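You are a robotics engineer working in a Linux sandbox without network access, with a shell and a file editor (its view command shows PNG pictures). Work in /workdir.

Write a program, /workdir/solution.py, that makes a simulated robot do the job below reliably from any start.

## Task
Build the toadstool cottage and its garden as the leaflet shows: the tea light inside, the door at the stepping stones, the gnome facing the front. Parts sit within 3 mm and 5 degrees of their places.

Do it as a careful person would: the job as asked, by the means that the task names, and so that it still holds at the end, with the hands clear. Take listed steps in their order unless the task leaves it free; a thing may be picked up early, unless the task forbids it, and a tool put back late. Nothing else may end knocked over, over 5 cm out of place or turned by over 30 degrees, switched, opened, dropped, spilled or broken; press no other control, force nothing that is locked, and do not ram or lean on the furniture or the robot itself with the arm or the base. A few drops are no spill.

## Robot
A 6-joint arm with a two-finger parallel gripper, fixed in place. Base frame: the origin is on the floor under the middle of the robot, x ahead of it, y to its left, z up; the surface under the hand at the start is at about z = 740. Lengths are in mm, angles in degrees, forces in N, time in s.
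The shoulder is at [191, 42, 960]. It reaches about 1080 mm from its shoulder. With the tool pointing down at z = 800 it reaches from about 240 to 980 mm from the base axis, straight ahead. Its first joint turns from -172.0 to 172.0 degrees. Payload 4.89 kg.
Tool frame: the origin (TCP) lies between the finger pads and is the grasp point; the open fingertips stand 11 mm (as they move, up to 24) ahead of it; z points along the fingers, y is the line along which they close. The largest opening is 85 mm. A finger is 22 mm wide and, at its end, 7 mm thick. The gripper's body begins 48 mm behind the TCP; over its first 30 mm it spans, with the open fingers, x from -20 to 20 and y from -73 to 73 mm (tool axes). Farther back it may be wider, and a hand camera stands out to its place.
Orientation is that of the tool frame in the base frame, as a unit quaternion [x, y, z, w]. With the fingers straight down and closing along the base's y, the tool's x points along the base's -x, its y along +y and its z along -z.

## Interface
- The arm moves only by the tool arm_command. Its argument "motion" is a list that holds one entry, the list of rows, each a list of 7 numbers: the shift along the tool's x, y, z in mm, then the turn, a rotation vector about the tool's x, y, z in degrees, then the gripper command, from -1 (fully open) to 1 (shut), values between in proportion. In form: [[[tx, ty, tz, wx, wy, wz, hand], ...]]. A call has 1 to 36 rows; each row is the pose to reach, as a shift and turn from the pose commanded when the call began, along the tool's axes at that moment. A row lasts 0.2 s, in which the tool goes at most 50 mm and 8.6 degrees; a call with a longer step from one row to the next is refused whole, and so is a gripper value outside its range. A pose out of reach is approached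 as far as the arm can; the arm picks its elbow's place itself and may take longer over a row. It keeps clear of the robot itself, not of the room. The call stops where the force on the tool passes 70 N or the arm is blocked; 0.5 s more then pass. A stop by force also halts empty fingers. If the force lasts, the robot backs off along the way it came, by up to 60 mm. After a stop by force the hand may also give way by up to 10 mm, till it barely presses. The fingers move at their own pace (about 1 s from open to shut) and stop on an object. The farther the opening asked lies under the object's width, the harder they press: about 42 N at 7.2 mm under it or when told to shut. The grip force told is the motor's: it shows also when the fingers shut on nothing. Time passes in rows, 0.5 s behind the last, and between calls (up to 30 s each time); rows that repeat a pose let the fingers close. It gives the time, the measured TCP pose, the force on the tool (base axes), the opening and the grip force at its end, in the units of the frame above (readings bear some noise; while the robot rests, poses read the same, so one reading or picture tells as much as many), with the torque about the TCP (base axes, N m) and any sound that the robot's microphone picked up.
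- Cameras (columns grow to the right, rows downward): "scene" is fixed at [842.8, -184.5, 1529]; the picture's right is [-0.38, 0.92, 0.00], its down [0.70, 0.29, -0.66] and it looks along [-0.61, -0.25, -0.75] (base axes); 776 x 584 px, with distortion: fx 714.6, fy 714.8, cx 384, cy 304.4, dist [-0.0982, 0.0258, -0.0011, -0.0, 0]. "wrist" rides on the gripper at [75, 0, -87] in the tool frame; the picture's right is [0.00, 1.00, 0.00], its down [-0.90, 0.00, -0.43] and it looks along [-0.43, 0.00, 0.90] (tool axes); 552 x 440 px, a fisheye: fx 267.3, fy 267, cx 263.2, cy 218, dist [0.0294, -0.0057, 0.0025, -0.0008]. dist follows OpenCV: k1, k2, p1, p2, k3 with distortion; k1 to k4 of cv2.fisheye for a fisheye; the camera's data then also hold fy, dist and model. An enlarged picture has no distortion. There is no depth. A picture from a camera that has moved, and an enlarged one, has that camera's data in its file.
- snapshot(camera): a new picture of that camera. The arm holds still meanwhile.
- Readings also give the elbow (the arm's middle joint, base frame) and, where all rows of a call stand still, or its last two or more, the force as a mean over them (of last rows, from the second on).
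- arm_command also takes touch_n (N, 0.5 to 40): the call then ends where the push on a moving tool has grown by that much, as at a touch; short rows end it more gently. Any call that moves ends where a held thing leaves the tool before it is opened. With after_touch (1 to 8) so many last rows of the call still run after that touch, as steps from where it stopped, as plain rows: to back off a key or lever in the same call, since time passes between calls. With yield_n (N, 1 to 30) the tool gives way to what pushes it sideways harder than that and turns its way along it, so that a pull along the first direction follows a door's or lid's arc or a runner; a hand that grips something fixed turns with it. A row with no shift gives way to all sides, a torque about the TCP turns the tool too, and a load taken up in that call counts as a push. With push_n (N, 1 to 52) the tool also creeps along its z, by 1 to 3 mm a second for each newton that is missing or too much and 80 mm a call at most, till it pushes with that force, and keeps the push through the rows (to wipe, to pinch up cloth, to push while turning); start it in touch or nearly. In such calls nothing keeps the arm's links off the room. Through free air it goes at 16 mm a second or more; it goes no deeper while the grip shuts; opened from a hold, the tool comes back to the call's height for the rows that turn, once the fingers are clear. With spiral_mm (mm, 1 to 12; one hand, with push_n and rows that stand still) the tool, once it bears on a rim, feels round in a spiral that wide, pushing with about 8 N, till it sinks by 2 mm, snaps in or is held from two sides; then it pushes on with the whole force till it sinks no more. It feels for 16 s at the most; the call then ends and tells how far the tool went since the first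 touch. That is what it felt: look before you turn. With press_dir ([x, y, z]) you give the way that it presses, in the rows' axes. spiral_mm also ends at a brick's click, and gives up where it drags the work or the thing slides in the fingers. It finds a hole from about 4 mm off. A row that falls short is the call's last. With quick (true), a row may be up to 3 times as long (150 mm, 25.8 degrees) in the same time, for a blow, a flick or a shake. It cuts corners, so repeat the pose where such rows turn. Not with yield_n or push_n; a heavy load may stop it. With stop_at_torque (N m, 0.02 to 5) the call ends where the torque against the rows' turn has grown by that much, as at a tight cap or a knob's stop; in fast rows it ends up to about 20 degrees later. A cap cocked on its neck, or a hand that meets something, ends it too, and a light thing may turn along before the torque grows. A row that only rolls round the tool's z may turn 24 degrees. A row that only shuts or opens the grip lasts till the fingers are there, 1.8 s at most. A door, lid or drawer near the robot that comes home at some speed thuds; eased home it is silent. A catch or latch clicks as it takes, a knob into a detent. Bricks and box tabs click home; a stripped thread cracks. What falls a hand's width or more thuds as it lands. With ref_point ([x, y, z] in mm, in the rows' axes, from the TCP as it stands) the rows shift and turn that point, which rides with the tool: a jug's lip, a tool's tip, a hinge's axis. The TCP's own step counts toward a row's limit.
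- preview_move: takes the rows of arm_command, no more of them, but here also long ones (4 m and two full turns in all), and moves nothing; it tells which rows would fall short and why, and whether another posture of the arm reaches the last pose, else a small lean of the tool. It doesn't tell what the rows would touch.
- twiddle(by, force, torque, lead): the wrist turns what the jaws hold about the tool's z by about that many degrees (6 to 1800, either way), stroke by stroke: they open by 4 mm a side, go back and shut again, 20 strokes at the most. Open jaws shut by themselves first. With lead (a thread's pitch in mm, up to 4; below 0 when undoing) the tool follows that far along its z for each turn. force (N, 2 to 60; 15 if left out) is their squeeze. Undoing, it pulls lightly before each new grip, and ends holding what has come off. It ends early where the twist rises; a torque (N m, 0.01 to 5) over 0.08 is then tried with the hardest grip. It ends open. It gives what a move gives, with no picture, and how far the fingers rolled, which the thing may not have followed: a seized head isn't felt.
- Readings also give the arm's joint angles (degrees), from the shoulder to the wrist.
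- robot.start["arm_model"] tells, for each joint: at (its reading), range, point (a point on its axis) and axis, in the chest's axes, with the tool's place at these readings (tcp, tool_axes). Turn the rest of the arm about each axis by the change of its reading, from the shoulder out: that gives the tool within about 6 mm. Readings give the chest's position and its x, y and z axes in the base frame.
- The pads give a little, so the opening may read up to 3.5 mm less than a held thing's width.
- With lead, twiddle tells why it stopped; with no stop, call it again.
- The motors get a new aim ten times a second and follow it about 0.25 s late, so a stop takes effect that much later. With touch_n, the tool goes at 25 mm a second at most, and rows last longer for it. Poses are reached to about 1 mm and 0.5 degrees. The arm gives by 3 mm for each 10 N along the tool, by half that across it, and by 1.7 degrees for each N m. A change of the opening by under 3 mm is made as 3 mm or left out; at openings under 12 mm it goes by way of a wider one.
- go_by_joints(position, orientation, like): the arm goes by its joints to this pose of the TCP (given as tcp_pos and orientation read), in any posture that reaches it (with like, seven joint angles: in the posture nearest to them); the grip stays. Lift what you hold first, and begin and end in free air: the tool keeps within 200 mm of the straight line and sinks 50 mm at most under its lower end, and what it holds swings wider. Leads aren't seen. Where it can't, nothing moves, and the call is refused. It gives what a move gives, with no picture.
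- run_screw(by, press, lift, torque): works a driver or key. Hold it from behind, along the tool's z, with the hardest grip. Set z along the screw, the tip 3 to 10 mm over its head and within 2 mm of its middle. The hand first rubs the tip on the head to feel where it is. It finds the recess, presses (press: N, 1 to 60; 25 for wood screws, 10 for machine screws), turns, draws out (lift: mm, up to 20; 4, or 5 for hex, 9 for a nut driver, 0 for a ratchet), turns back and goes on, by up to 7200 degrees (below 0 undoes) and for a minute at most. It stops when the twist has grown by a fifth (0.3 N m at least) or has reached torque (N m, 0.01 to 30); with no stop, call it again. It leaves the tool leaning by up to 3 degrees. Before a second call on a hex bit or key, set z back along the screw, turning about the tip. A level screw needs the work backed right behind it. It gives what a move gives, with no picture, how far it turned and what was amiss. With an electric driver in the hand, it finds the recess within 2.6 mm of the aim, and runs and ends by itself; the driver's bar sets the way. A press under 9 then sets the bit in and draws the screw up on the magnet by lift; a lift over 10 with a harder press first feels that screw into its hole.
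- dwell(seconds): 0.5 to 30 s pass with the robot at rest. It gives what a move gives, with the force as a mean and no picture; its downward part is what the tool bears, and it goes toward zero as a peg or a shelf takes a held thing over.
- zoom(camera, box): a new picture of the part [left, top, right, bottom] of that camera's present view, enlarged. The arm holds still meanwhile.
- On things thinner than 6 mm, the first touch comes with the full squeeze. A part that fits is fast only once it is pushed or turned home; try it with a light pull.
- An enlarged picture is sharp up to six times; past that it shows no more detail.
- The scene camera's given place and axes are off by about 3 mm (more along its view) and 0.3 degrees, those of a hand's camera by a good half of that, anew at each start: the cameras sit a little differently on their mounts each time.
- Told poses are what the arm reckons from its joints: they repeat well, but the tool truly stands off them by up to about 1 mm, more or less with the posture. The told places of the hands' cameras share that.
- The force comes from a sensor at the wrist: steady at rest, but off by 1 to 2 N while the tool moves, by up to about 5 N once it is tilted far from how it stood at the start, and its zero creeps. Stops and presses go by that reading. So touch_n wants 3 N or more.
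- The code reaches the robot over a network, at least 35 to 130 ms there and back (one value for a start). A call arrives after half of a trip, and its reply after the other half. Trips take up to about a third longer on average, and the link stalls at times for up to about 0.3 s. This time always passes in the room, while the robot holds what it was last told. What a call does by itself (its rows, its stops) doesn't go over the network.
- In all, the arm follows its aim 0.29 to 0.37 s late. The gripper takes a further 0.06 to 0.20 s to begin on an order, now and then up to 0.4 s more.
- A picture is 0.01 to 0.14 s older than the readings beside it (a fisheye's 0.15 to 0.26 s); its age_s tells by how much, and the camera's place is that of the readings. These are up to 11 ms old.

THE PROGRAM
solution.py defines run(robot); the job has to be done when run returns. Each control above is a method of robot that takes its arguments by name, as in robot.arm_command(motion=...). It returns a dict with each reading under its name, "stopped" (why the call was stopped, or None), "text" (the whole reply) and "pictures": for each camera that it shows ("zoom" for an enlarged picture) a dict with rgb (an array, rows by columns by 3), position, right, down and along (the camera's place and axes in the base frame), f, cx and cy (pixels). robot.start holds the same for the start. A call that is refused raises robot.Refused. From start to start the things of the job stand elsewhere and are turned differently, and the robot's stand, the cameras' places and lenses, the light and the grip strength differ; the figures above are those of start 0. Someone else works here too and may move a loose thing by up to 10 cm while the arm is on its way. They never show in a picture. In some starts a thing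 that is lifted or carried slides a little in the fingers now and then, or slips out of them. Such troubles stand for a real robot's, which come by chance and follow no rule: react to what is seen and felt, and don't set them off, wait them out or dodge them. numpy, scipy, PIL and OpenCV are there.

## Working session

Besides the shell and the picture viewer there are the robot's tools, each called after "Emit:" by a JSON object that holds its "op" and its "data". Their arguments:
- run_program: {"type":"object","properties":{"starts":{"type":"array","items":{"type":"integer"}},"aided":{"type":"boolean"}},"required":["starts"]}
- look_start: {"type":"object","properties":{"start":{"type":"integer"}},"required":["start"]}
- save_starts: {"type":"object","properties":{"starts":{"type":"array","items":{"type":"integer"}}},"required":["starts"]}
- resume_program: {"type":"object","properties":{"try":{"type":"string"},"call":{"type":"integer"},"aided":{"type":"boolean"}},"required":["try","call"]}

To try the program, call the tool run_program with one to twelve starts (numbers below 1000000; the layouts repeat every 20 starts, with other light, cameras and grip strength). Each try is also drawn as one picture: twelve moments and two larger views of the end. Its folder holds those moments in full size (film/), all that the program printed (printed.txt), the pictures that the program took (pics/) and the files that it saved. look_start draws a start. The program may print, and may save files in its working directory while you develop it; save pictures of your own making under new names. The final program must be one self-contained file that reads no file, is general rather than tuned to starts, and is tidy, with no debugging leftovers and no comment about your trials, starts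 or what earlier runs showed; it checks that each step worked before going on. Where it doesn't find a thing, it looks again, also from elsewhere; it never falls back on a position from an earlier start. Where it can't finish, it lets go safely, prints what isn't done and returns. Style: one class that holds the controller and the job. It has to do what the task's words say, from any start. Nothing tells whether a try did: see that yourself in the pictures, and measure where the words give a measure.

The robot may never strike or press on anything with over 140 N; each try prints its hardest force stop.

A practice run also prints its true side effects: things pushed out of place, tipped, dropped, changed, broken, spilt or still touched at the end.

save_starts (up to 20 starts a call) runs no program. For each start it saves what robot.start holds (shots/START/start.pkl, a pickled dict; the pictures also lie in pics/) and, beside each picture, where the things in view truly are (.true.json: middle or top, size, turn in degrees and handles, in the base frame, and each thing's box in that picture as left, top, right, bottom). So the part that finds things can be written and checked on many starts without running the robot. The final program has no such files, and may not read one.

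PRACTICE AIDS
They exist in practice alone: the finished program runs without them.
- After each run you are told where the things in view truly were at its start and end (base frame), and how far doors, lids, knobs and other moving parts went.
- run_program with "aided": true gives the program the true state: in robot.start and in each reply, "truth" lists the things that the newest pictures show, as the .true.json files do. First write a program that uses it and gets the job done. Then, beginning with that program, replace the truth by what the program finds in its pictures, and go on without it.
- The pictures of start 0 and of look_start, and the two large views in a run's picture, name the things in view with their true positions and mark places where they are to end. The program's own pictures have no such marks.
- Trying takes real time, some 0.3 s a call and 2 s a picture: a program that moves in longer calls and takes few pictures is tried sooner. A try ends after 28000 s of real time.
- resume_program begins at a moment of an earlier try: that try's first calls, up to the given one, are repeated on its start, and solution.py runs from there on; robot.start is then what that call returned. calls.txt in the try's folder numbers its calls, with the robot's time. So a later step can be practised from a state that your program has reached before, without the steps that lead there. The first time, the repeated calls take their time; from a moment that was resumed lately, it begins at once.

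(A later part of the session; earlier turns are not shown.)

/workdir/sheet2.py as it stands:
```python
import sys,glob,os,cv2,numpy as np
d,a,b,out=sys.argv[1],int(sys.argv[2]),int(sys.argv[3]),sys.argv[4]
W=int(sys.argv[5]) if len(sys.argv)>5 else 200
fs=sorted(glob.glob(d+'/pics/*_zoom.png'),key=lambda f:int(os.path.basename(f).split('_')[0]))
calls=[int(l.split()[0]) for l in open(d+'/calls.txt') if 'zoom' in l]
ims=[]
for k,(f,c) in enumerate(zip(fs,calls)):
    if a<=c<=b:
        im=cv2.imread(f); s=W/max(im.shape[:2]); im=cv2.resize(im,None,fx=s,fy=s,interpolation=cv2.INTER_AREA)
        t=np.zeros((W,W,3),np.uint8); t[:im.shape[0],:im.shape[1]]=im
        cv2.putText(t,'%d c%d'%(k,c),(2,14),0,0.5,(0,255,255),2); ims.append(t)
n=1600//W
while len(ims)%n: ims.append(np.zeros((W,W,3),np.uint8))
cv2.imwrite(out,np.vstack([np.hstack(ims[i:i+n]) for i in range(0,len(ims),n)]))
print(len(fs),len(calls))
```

Emit:
{"op": "run_program", "data": {"starts": [3001,3007,3011,3013,3016,3019,3009]}}

```text
start 3001: the program ran to its end; ended at 1344 s after 1216 calls; force stops 0; side effects: none; picture: runs/034_start3001/film.png
truly, at the start (base frame, mm): grooved corner post middle [589.0, -524.0, 794.0], turned -180.0 degrees; grooved corner post middle [539.0, -524.0, 794.0], turned -180.0 degrees; grooved corner post middle [489.0, -524.0, 794.0], turned -180.0 degrees; grooved corner post middle [439.0, -525.0, 794.0], turned -180.0 degrees; battery tea light middle [364.0, -517.0, 764.0], turned -180.0 degrees; cream window wall middle [545.0, -650.0, 782.0], turned -180.0 degrees; cream window wall middle [545.0, -688.0, 782.0], turned -180.0 degrees; cream window wall middle [545.0, -726.0, 782.0], turned -180.0 degrees; brown door wall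 middle [545.0, -612.0, 782.0], turned -180.0 degrees; square ceiling frame middle [94.0, -491.0, 761.0], turned -180.0 degrees; red toadstool roof middle [121.0, -644.0, 784.0], turned -1.0 degrees; grey smoke puff middle [567.0, -570.0, 767.0], turned -132.0 degrees; fir trunk middle [589.0, -446.0, 791.0], turned -180.0 degrees; large fir tier middle [289.0, -513.0, 758.0], turned -180.0 degrees; middle fir tier middle [189.0, -437.0, 757.0], turned -142.0 degrees; top fir tier middle [261.0, -444.0, 761.0], turned 23.0 degrees
truly, at the end (base frame, mm): grooved corner post middle [333.0, -627.0, 797.0], turned -175.0 degrees; grooved corner post middle [410.0, -626.0, 797.0], turned 179.0 degrees; grooved corner post middle [410.0, -702.0, 797.0], turned 179.0 degrees; cream window wall middle [410.0, -665.0, 798.0], turned 90.0 degrees; cream window wall middle [334.0, -665.0, 798.0], turned 89.0 degrees; brown door wall middle [372.0, -626.0, 798.0], turned 180.0 degrees; square ceiling frame middle [372.0, -665.0, 837.0], turned -180.0 degrees; red toadstool roof middle [371.0, -665.0, 871.0], turned 0.0 degrees; grey smoke puff middle [371.0, -666.0, 916.0], turned 180.0 degrees; large fir tier middle [247.0, -689.0, 795.0], turned 135.0 degrees; middle fir tier middle [248.0, -690.0, 816.0], turned -158.0 degrees; top fir tier middle [248.0, -689.0, 840.0], turned 53.0 degrees; white picket fence middle [255.0, -593.0, 774.0], turned -180.0 degrees; white picket fence middle [218.0, -627.0, 774.0], turned 90.0 degrees; blue felt gnome middle [295.0, -615.0, 785.0], turned 180.0 degrees; green garden base middle [320.0, -653.0, 756.0], turned -180.0 degrees
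The cottage and its garden are built.

start 3007: the program ran to its end; ended at 3468 s after 3023 calls; force stops 0; side effects: none; picture: runs/034_start3007/film.png
truly, at the start (base frame, mm): grooved corner post middle [589.0, -524.0, 794.0], turned -180.0 degrees; grooved corner post middle [539.0, -524.0, 794.0], turned -180.0 degrees; grooved corner post middle [489.0, -524.0, 794.0], turned -180.0 degrees; grooved corner post middle [439.0, -525.0, 794.0], turned -180.0 degrees; battery tea light middle [364.0, -517.0, 764.0], turned -180.0 degrees; cream window wall middle [545.0, -650.0, 782.0], turned -180.0 degrees; cream window wall middle [545.0, -688.0, 782.0], turned -180.0 degrees; cream window wall middle [545.0, -726.0, 782.0], turned -180.0 degrees; brown door wall middle [545.0, -612.0, 782.0], turned -180.0 degrees; square ceiling frame middle [94.0, -491.0, 761.0], turned -180.0 degrees; red toadstool roof middle [102.0, -666.0, 784.0], turned -180.0 degrees; grey smoke puff middle [462.0, -570.0, 767.0], turned 114.0 degrees; fir trunk middle [589.0, -446.0, 791.0], turned -180.0 degrees; large fir tier middle [278.0, -516.0, 758.0], turned -82.0 degrees; middle fir tier middle [207.0, -513.0, 757.0], turned -180.0 degrees; top fir tier middle [226.0, -423.0, 761.0], turned 104.0 degrees
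truly, at the end (base frame, mm): grooved corner post middle [334.0, -627.0, 797.0], turned 180.0 degrees; grooved corner post middle [410.0, -627.0, 797.0], turned -179.0 degrees; grooved corner post middle [410.0, -703.0, 797.0], turned -178.0 degrees; cream window wall middle [410.0, -665.0, 798.0], turned 90.0 degrees; cream window wall middle [334.0, -666.0, 798.0], turned 90.0 degrees; brown door wall middle [372.0, -627.0, 798.0], turned 180.0 degrees; square ceiling frame middle [372.0, -665.0, 837.0], turned 180.0 degrees; red toadstool roof middle [373.0, -665.0, 871.0], turned -180.0 degrees; grey smoke puff middle [373.0, -666.0, 916.0], turned -179.0 degrees; large fir tier middle [249.0, -690.0, 795.0], turned -96.0 degrees; middle fir tier middle [249.0, -689.0, 816.0], turned 165.0 degrees; top fir tier middle [248.0, -689.0, 840.0], turned 104.0 degrees; white picket fence middle [219.0, -628.0, 774.0], turned 90.0 degrees; white picket fence middle [256.0, -594.0, 774.0], turned 0.0 degrees; blue felt gnome middle [296.0, -615.0, 785.0], turned -180.0 degrees; green garden base middle [320.0, -653.0, 756.0], turned -180.0 degrees
Trying again: the fence slipped in the fingers.
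Trying again: the fence does not go in.
Trying again: the fence does not go in.
Trying again: the fence does not go in.
Trying again: the fingers did not close on the fence.
Trying again: the fingers did not close on the fence.
Trying again: the fingers did not close on the fence.
Trying again: the fingers did not close on the fence.
Trying again: the fence slipped in the fingers.
The cottage and its garden are built.

start 3011: the program ran to its end; ended at 1574 s after 1400 calls; force stops 0; side effects: none; picture: runs/034_start3011/film.png
truly, at the start (base frame, mm): grooved corner post middle [539.0, -574.0, 794.0], turned -180.0 degrees; grooved corner post middle [489.0, -574.0, 794.0], turned -180.0 degrees; grooved corner post middle [439.0, -574.0, 794.0], turned -180.0 degrees; grooved corner post middle [389.0, -575.0, 794.0], turned -180.0 degrees; battery tea light middle [314.0, -567.0, 764.0], turned -180.0 degrees; cream window wall middle [495.0, -700.0, 782.0], turned -180.0 degrees; cream window wall middle [495.0, -738.0, 782.0], turned -180.0 degrees; cream window wall middle [495.0, -776.0, 782.0], turned -180.0 degrees; brown door wall middle [495.0, -662.0, 782.0], turned -180.0 degrees; square ceiling frame middle [44.0, -541.0, 761.0], turned -180.0 degrees; red toadstool roof middle [52.0, -716.0, 784.0], turned -180.0 degrees; grey smoke puff middle [565.0, -607.0, 767.0], turned -79.0 degrees; fir trunk middle [539.0, -496.0, 791.0], turned -180.0 degrees; large fir tier middle [239.0, -563.0, 758.0], turned -180.0 degrees; middle fir tier middle [147.0, -507.0, 757.0], turned -175.0 degrees; top fir tier middle [234.0, -503.0, 761.0], turned -5.0 degrees
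truly, at the end (base frame, mm): grooved corner post middle [284.0, -677.0, 797.0], turned 180.0 degrees; grooved corner post middle [360.0, -677.0, 797.0], turned -179.0 degrees; grooved corner post middle [360.0, -753.0, 797.0], turned 180.0 degrees; cream window wall middle [360.0, -715.0, 798.0], turned 90.0 degrees; cream window wall middle [284.0, -715.0, 798.0], turned 90.0 degrees; brown door wall middle [322.0, -677.0, 798.0], turned 180.0 degrees; square ceiling frame middle [323.0, -715.0, 837.0], turned 180.0 degrees; red toadstool roof middle [324.0, -715.0, 871.0], turned 179.0 degrees; grey smoke puff middle [324.0, -715.0, 916.0], turned -178.0 degrees; large fir tier middle [199.0, -738.0, 795.0], turned 135.0 degrees; middle fir tier middle [199.0, -738.0, 816.0], turned 170.0 degrees; top fir tier middle [198.0, -738.0, 840.0], turned -5.0 degrees; white picket fence middle [205.0, -643.0, 774.0], turned -180.0 degrees; white picket fence middle [169.0, -677.0, 774.0], turned 90.0 degrees; blue felt gnome middle [246.0, -665.0, 785.0], turned -180.0 degrees; green garden base middle [270.0, -703.0, 756.0], turned -180.0 degrees
The cottage and its garden are built.

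start 3013: the program ran to its end; ended at 1558 s after 1400 calls; force stops 0; side effects: none; picture: runs/034_start3013/film.png
truly, at the start (base frame, mm): grooved corner post middle [539.0, -524.0, 794.0], turned -180.0 degrees; grooved corner post middle [489.0, -524.0, 794.0], turned -180.0 degrees; grooved corner post middle [439.0, -524.0, 794.0], turned -180.0 degrees; grooved corner post middle [389.0, -525.0, 794.0], turned -180.0 degrees; battery tea light middle [320.0, -533.0, 764.0], turned -168.0 degrees; cream window wall middle [495.0, -650.0, 782.0], turned -180.0 degrees; cream window wall middle [495.0, -688.0, 782.0], turned -180.0 degrees; cream window wall middle [495.0, -726.0, 782.0], turned -180.0 degrees; brown door wall middle [495.0, -612.0, 782.0], turned -180.0 degrees; square ceiling frame middle [44.0, -491.0, 761.0], turned -180.0 degrees; red toadstool roof middle [52.0, -666.0, 784.0], turned -180.0 degrees; grey smoke puff middle [543.0, -561.0, 767.0], turned 23.0 degrees; fir trunk middle [539.0, -446.0, 791.0], turned -180.0 degrees; large fir tier middle [239.0, -513.0, 758.0], turned -180.0 degrees; middle fir tier middle [157.0, -513.0, 757.0], turned -180.0 degrees; top fir tier middle [226.0, -414.0, 761.0], turned 33.0 degrees
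truly, at the end (base frame, mm): grooved corner post middle [284.0, -626.0, 797.0], turned -179.0 degrees; grooved corner post middle [360.0, -626.0, 797.0], turned -180.0 degrees; grooved corner post middle [360.0, -702.0, 797.0], turned 180.0 degrees; cream window wall middle [360.0, -664.0, 798.0], turned 90.0 degrees; cream window wall middle [284.0, -665.0, 798.0], turned 90.0 degrees; brown door wall middle [322.0, -626.0, 798.0], turned -180.0 degrees; square ceiling frame middle [322.0, -665.0, 837.0], turned -180.0 degrees; red toadstool roof middle [321.0, -665.0, 871.0], turned -180.0 degrees; grey smoke puff middle [322.0, -665.0, 916.0], turned 175.0 degrees; large fir tier middle [198.0, -689.0, 795.0], turned 135.0 degrees; middle fir tier middle [198.0, -689.0, 816.0], turned 165.0 degrees; top fir tier middle [198.0, -688.0, 840.0], turned -12.0 degrees; white picket fence middle [205.0, -592.0, 774.0], turned -179.0 degrees; white picket fence middle [169.0, -627.0, 774.0], turned 90.0 degrees; blue felt gnome middle [246.0, -615.0, 785.0], turned -180.0 degrees; green garden base middle [270.0, -652.0, 756.0], turned -180.0 degrees
Trying again: the smoke puff does not sit right.
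Trying again: the gnome does not sit right.
The cottage and its garden are built.

start 3016: the program ran to its end; ended at 1439 s after 1276 calls; force stops 0; side effects: none; picture: runs/034_start3016/film.png
truly, at the start (base frame, mm): grooved corner post middle [589.0, -424.0, 794.0], turned -180.0 degrees; grooved corner post middle [539.0, -424.0, 794.0], turned -180.0 degrees; grooved corner post middle [489.0, -424.0, 794.0], turned -180.0 degrees; grooved corner post middle [439.0, -425.0, 794.0], turned -180.0 degrees; battery tea light middle [364.0, -417.0, 764.0], turned -180.0 degrees; cream window wall middle [545.0, -550.0, 782.0], turned -180.0 degrees; cream window wall middle [545.0, -588.0, 782.0], turned -180.0 degrees; cream window wall middle [545.0, -626.0, 782.0], turned -180.0 degrees; brown door wall middle [545.0, -512.0, 782.0], turned -180.0 degrees; square ceiling frame middle [94.0, -391.0, 761.0], turned -180.0 degrees; red toadstool roof middle [102.0, -566.0, 784.0], turned -180.0 degrees; grey smoke puff middle [582.0, -317.0, 767.0], turned 101.0 degrees; fir trunk middle [589.0, -346.0, 791.0], turned -180.0 degrees; large fir tier middle [289.0, -413.0, 758.0], turned -180.0 degrees; middle fir tier middle [241.0, -311.0, 757.0], turned 46.0 degrees; top fir tier middle [538.0, -469.0, 761.0], turned -11.0 degrees
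truly, at the end (base frame, mm): grooved corner post middle [334.0, -527.0, 797.0], turned 179.0 degrees; grooved corner post middle [410.0, -526.0, 797.0], turned -180.0 degrees; grooved corner post middle [410.0, -602.0, 797.0], turned 179.0 degrees; cream window wall middle [410.0, -564.0, 798.0], turned 89.0 degrees; cream window wall middle [333.0, -565.0, 798.0], turned 90.0 degrees; brown door wall middle [372.0, -527.0, 798.0], turned -179.0 degrees; square ceiling frame middle [372.0, -564.0, 837.0], turned 180.0 degrees; red toadstool roof middle [372.0, -565.0, 871.0], turned 180.0 degrees; grey smoke puff middle [372.0, -564.0, 916.0], turned -180.0 degrees; large fir tier middle [248.0, -588.0, 795.0], turned 135.0 degrees; middle fir tier middle [248.0, -588.0, 816.0], turned 15.0 degrees; top fir tier middle [249.0, -588.0, 840.0], turned -40.0 degrees; white picket fence middle [256.0, -493.0, 774.0], turned 180.0 degrees; white picket fence middle [219.0, -526.0, 774.0], turned 90.0 degrees; blue felt gnome middle [296.0, -514.0, 785.0], turned -179.0 degrees; green garden base middle [320.0, -553.0, 756.0], turned -180.0 degrees
Trying again: the gnome does not sit right.
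The cottage and its garden are built.

start 3019: the program ran to its end; ended at 1899 s after 2151 calls; force stops 0; side effects: none; picture: runs/034_start3019/film.png
truly, at the start (base frame, mm): grooved corner post middle [539.0, -474.0, 794.0], turned -180.0 degrees; grooved corner post middle [489.0, -474.0, 794.0], turned -180.0 degrees; grooved corner post middle [439.0, -474.0, 794.0], turned -180.0 degrees; grooved corner post middle [389.0, -475.0, 794.0], turned -180.0 degrees; battery tea light middle [332.0, -452.0, 764.0], turned 126.0 degrees; cream window wall middle [495.0, -600.0, 782.0], turned -180.0 degrees; cream window wall middle [495.0, -638.0, 782.0], turned -180.0 degrees; cream window wall middle [495.0, -676.0, 782.0], turned -180.0 degrees; brown door wall middle [495.0, -562.0, 782.0], turned -180.0 degrees; square ceiling frame middle [44.0, -441.0, 761.0], turned -180.0 degrees; red toadstool roof middle [52.0, -616.0, 784.0], turned -180.0 degrees; grey smoke puff middle [593.0, -552.0, 748.0], turned 94.0 degrees; fir trunk middle [539.0, -396.0, 791.0], turned -180.0 degrees; large fir tier middle [245.0, -477.0, 758.0], turned 86.0 degrees; middle fir tier middle [158.0, -451.0, 757.0], turned 101.0 degrees; top fir tier middle [297.0, -347.0, 761.0], turned 70.0 degrees
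truly, at the end (base frame, mm): grooved corner post middle [283.0, -577.0, 797.0], turned 179.0 degrees; grooved corner post middle [360.0, -577.0, 797.0], turned 179.0 degrees; grooved corner post middle [359.0, -653.0, 797.0], turned -180.0 degrees; cream window wall middle [359.0, -615.0, 798.0], turned 90.0 degrees; cream window wall middle [283.0, -615.0, 798.0], turned 90.0 degrees; brown door wall middle [322.0, -577.0, 798.0], turned -180.0 degrees; square ceiling frame middle [322.0, -614.0, 837.0], turned -180.0 degrees; red toadstool roof middle [322.0, -613.0, 871.0], turned 180.0 degrees; grey smoke puff middle [322.0, -613.0, 916.0], turned -170.0 degrees; large fir tier middle [197.0, -638.0, 795.0], turned 41.0 degrees; middle fir tier middle [197.0, -638.0, 816.0], turned 86.0 degrees; top fir tier middle [197.0, -638.0, 840.0], turned 55.0 degrees; white picket fence middle [205.0, -543.0, 774.0], turned -180.0 degrees; white picket fence middle [168.0, -577.0, 774.0], turned 90.0 degrees; blue felt gnome middle [245.0, -564.0, 785.0], turned -180.0 degrees; green garden base middle [270.0, -603.0, 756.0], turned -180.0 degrees
Trying again: the gnome does not sit right.
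The cottage and its garden are built.

start 3009: the program ran to its end; ended at 1741 s after 1480 calls; force stops 0; side effects: none; picture: runs/034_start3009/film.png
truly, at the start (base frame, mm): grooved corner post middle [589.0, -524.0, 794.0], turned -180.0 degrees; grooved corner post middle [539.0, -524.0, 794.0], turned -180.0 degrees; grooved corner post middle [489.0, -524.0, 794.0], turned -180.0 degrees; grooved corner post middle [439.0, -525.0, 794.0], turned -180.0 degrees; battery tea light middle [362.0, -493.0, 764.0], turned 157.0 degrees; cream window wall middle [545.0, -650.0, 782.0], turned -180.0 degrees; cream window wall middle [545.0, -688.0, 782.0], turned -180.0 degrees; cream window wall middle [545.0, -726.0, 782.0], turned -180.0 degrees; brown door wall middle [545.0, -612.0, 782.0], turned -180.0 degrees; square ceiling frame middle [94.0, -491.0, 761.0], turned -180.0 degrees; red toadstool roof middle [102.0, -666.0, 784.0], turned -180.0 degrees; grey smoke puff middle [615.0, -610.0, 767.0], turned 100.0 degrees; fir trunk middle [589.0, -446.0, 791.0], turned -180.0 degrees; large fir tier middle [289.0, -513.0, 758.0], turned -180.0 degrees; middle fir tier middle [207.0, -513.0, 757.0], turned -180.0 degrees; top fir tier middle [218.0, -419.0, 761.0], turned -94.0 degrees
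truly, at the end (base frame, mm): grooved corner post middle [334.0, -627.0, 797.0], turned 1.0 degrees; grooved corner post middle [410.0, -627.0, 797.0], turned -180.0 degrees; grooved corner post middle [410.0, -703.0, 797.0], turned -180.0 degrees; cream window wall middle [410.0, -665.0, 798.0], turned 90.0 degrees; cream window wall middle [334.0, -665.0, 798.0], turned 90.0 degrees; brown door wall middle [371.0, -626.0, 798.0], turned 180.0 degrees; square ceiling frame middle [372.0, -665.0, 837.0], turned -180.0 degrees; red toadstool roof middle [372.0, -664.0, 871.0], turned -180.0 degrees; grey smoke puff middle [371.0, -664.0, 916.0], turned 180.0 degrees; large fir tier middle [247.0, -688.0, 795.0], turned 135.0 degrees; middle fir tier middle [247.0, -689.0, 816.0], turned 151.0 degrees; top fir tier middle [247.0, -689.0, 840.0], turned -109.0 degrees; white picket fence middle [256.0, -593.0, 774.0], turned 180.0 degrees; white picket fence middle [219.0, -627.0, 774.0], turned 91.0 degrees; blue felt gnome middle [296.0, -615.0, 785.0], turned 178.0 degrees; green garden base middle [320.0, -653.0, 756.0], turned -180.0 degrees
Trying again: the post slipped in the fingers.
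Trying again: the smoke puff slipped in the fingers.
Trying again: the middle fir tier slipped in the fingers.
The cottage and its garden are built.
```

View /workdir/runs/034_start3007/film.png

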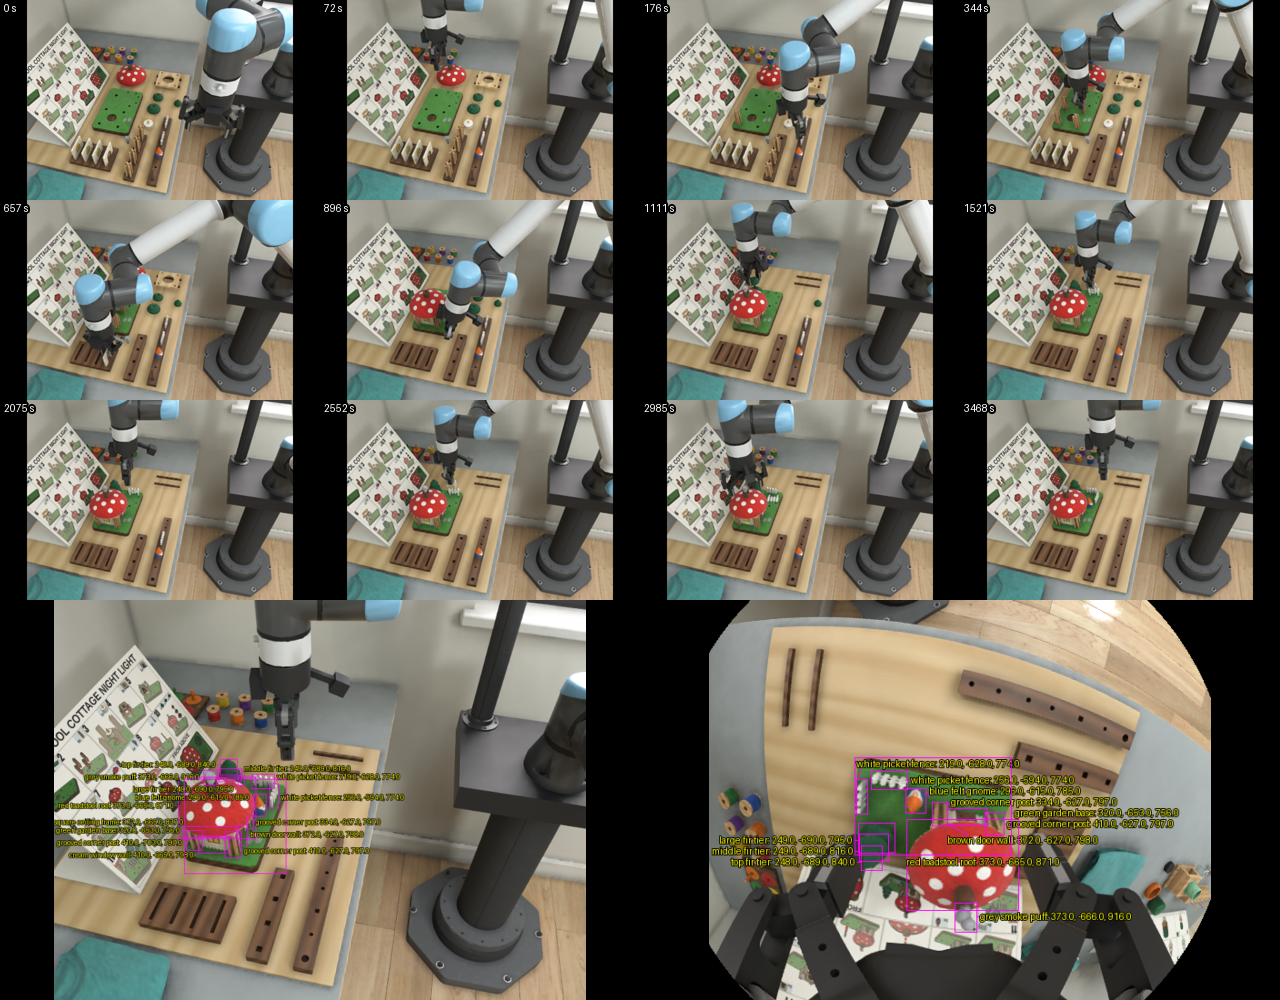

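View /workdir/runs/034_start3019/film.png

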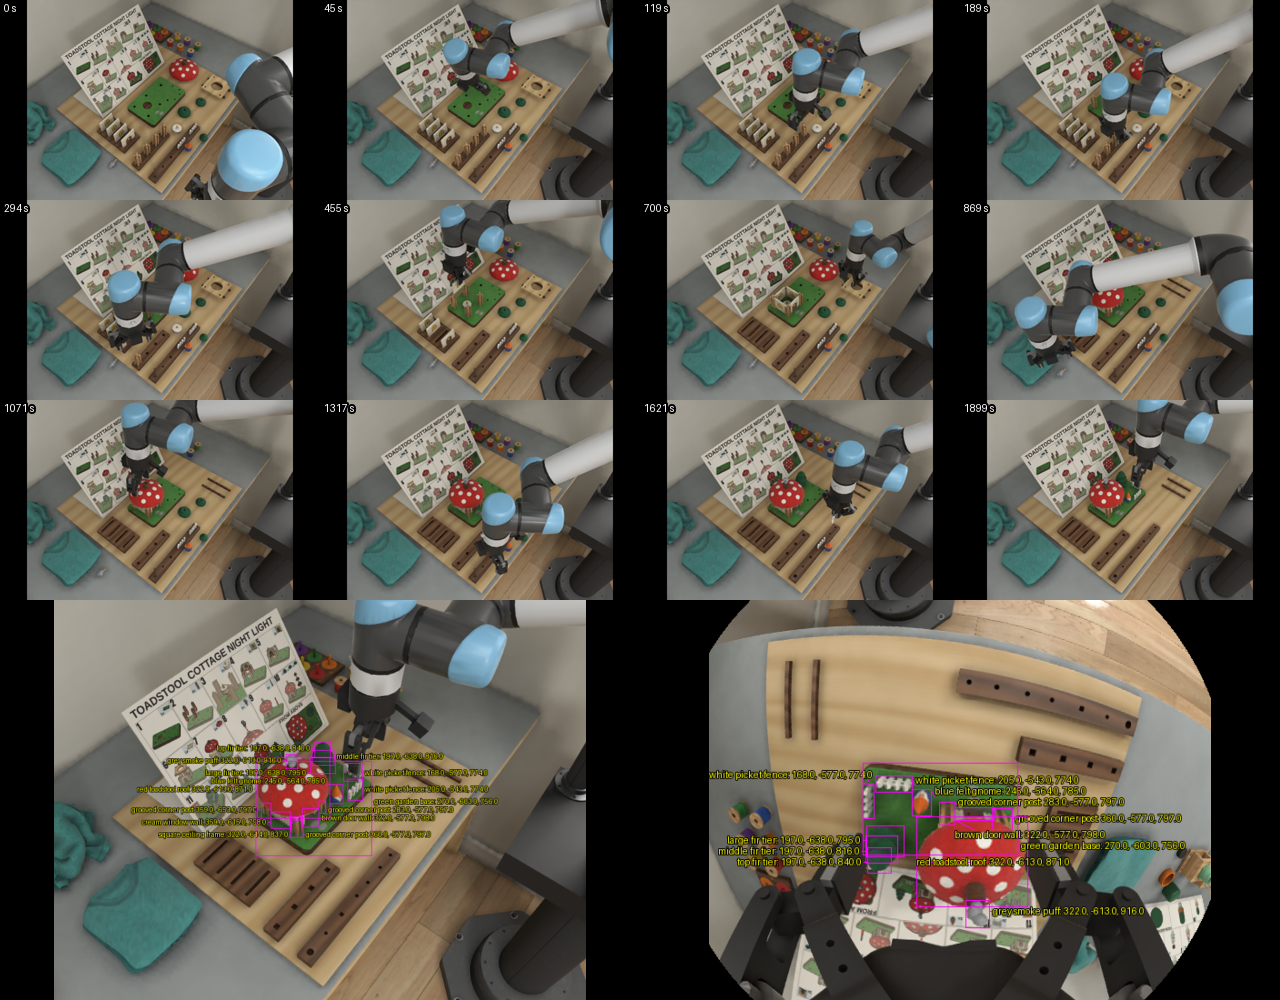

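```bash
cd /workdir; cmp solution.py runs/034_start3009/solution.py && cmp solution.py runs/033_start3004/solution.py && echo "same as tested"; grep -c "^class " solution.py; grep -n "open(\|truth\|development\|imwrite" solution.py; n=$(grep -c zoom runs/034_start3007/calls.txt); python sheet2.py runs/034_start3007 1040 1330 /tmp/s3.png 160
```

```text
same as tested
1
428 428
```

View /tmp/s3.png

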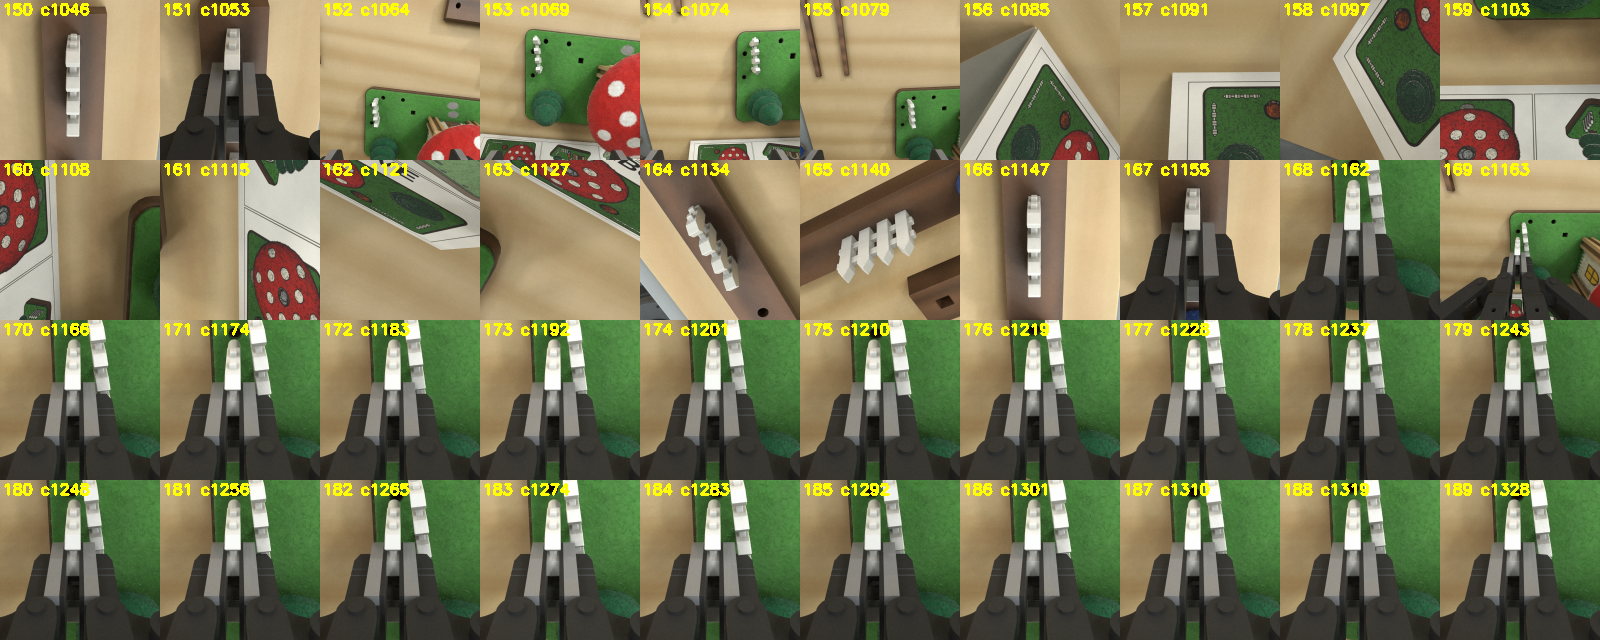

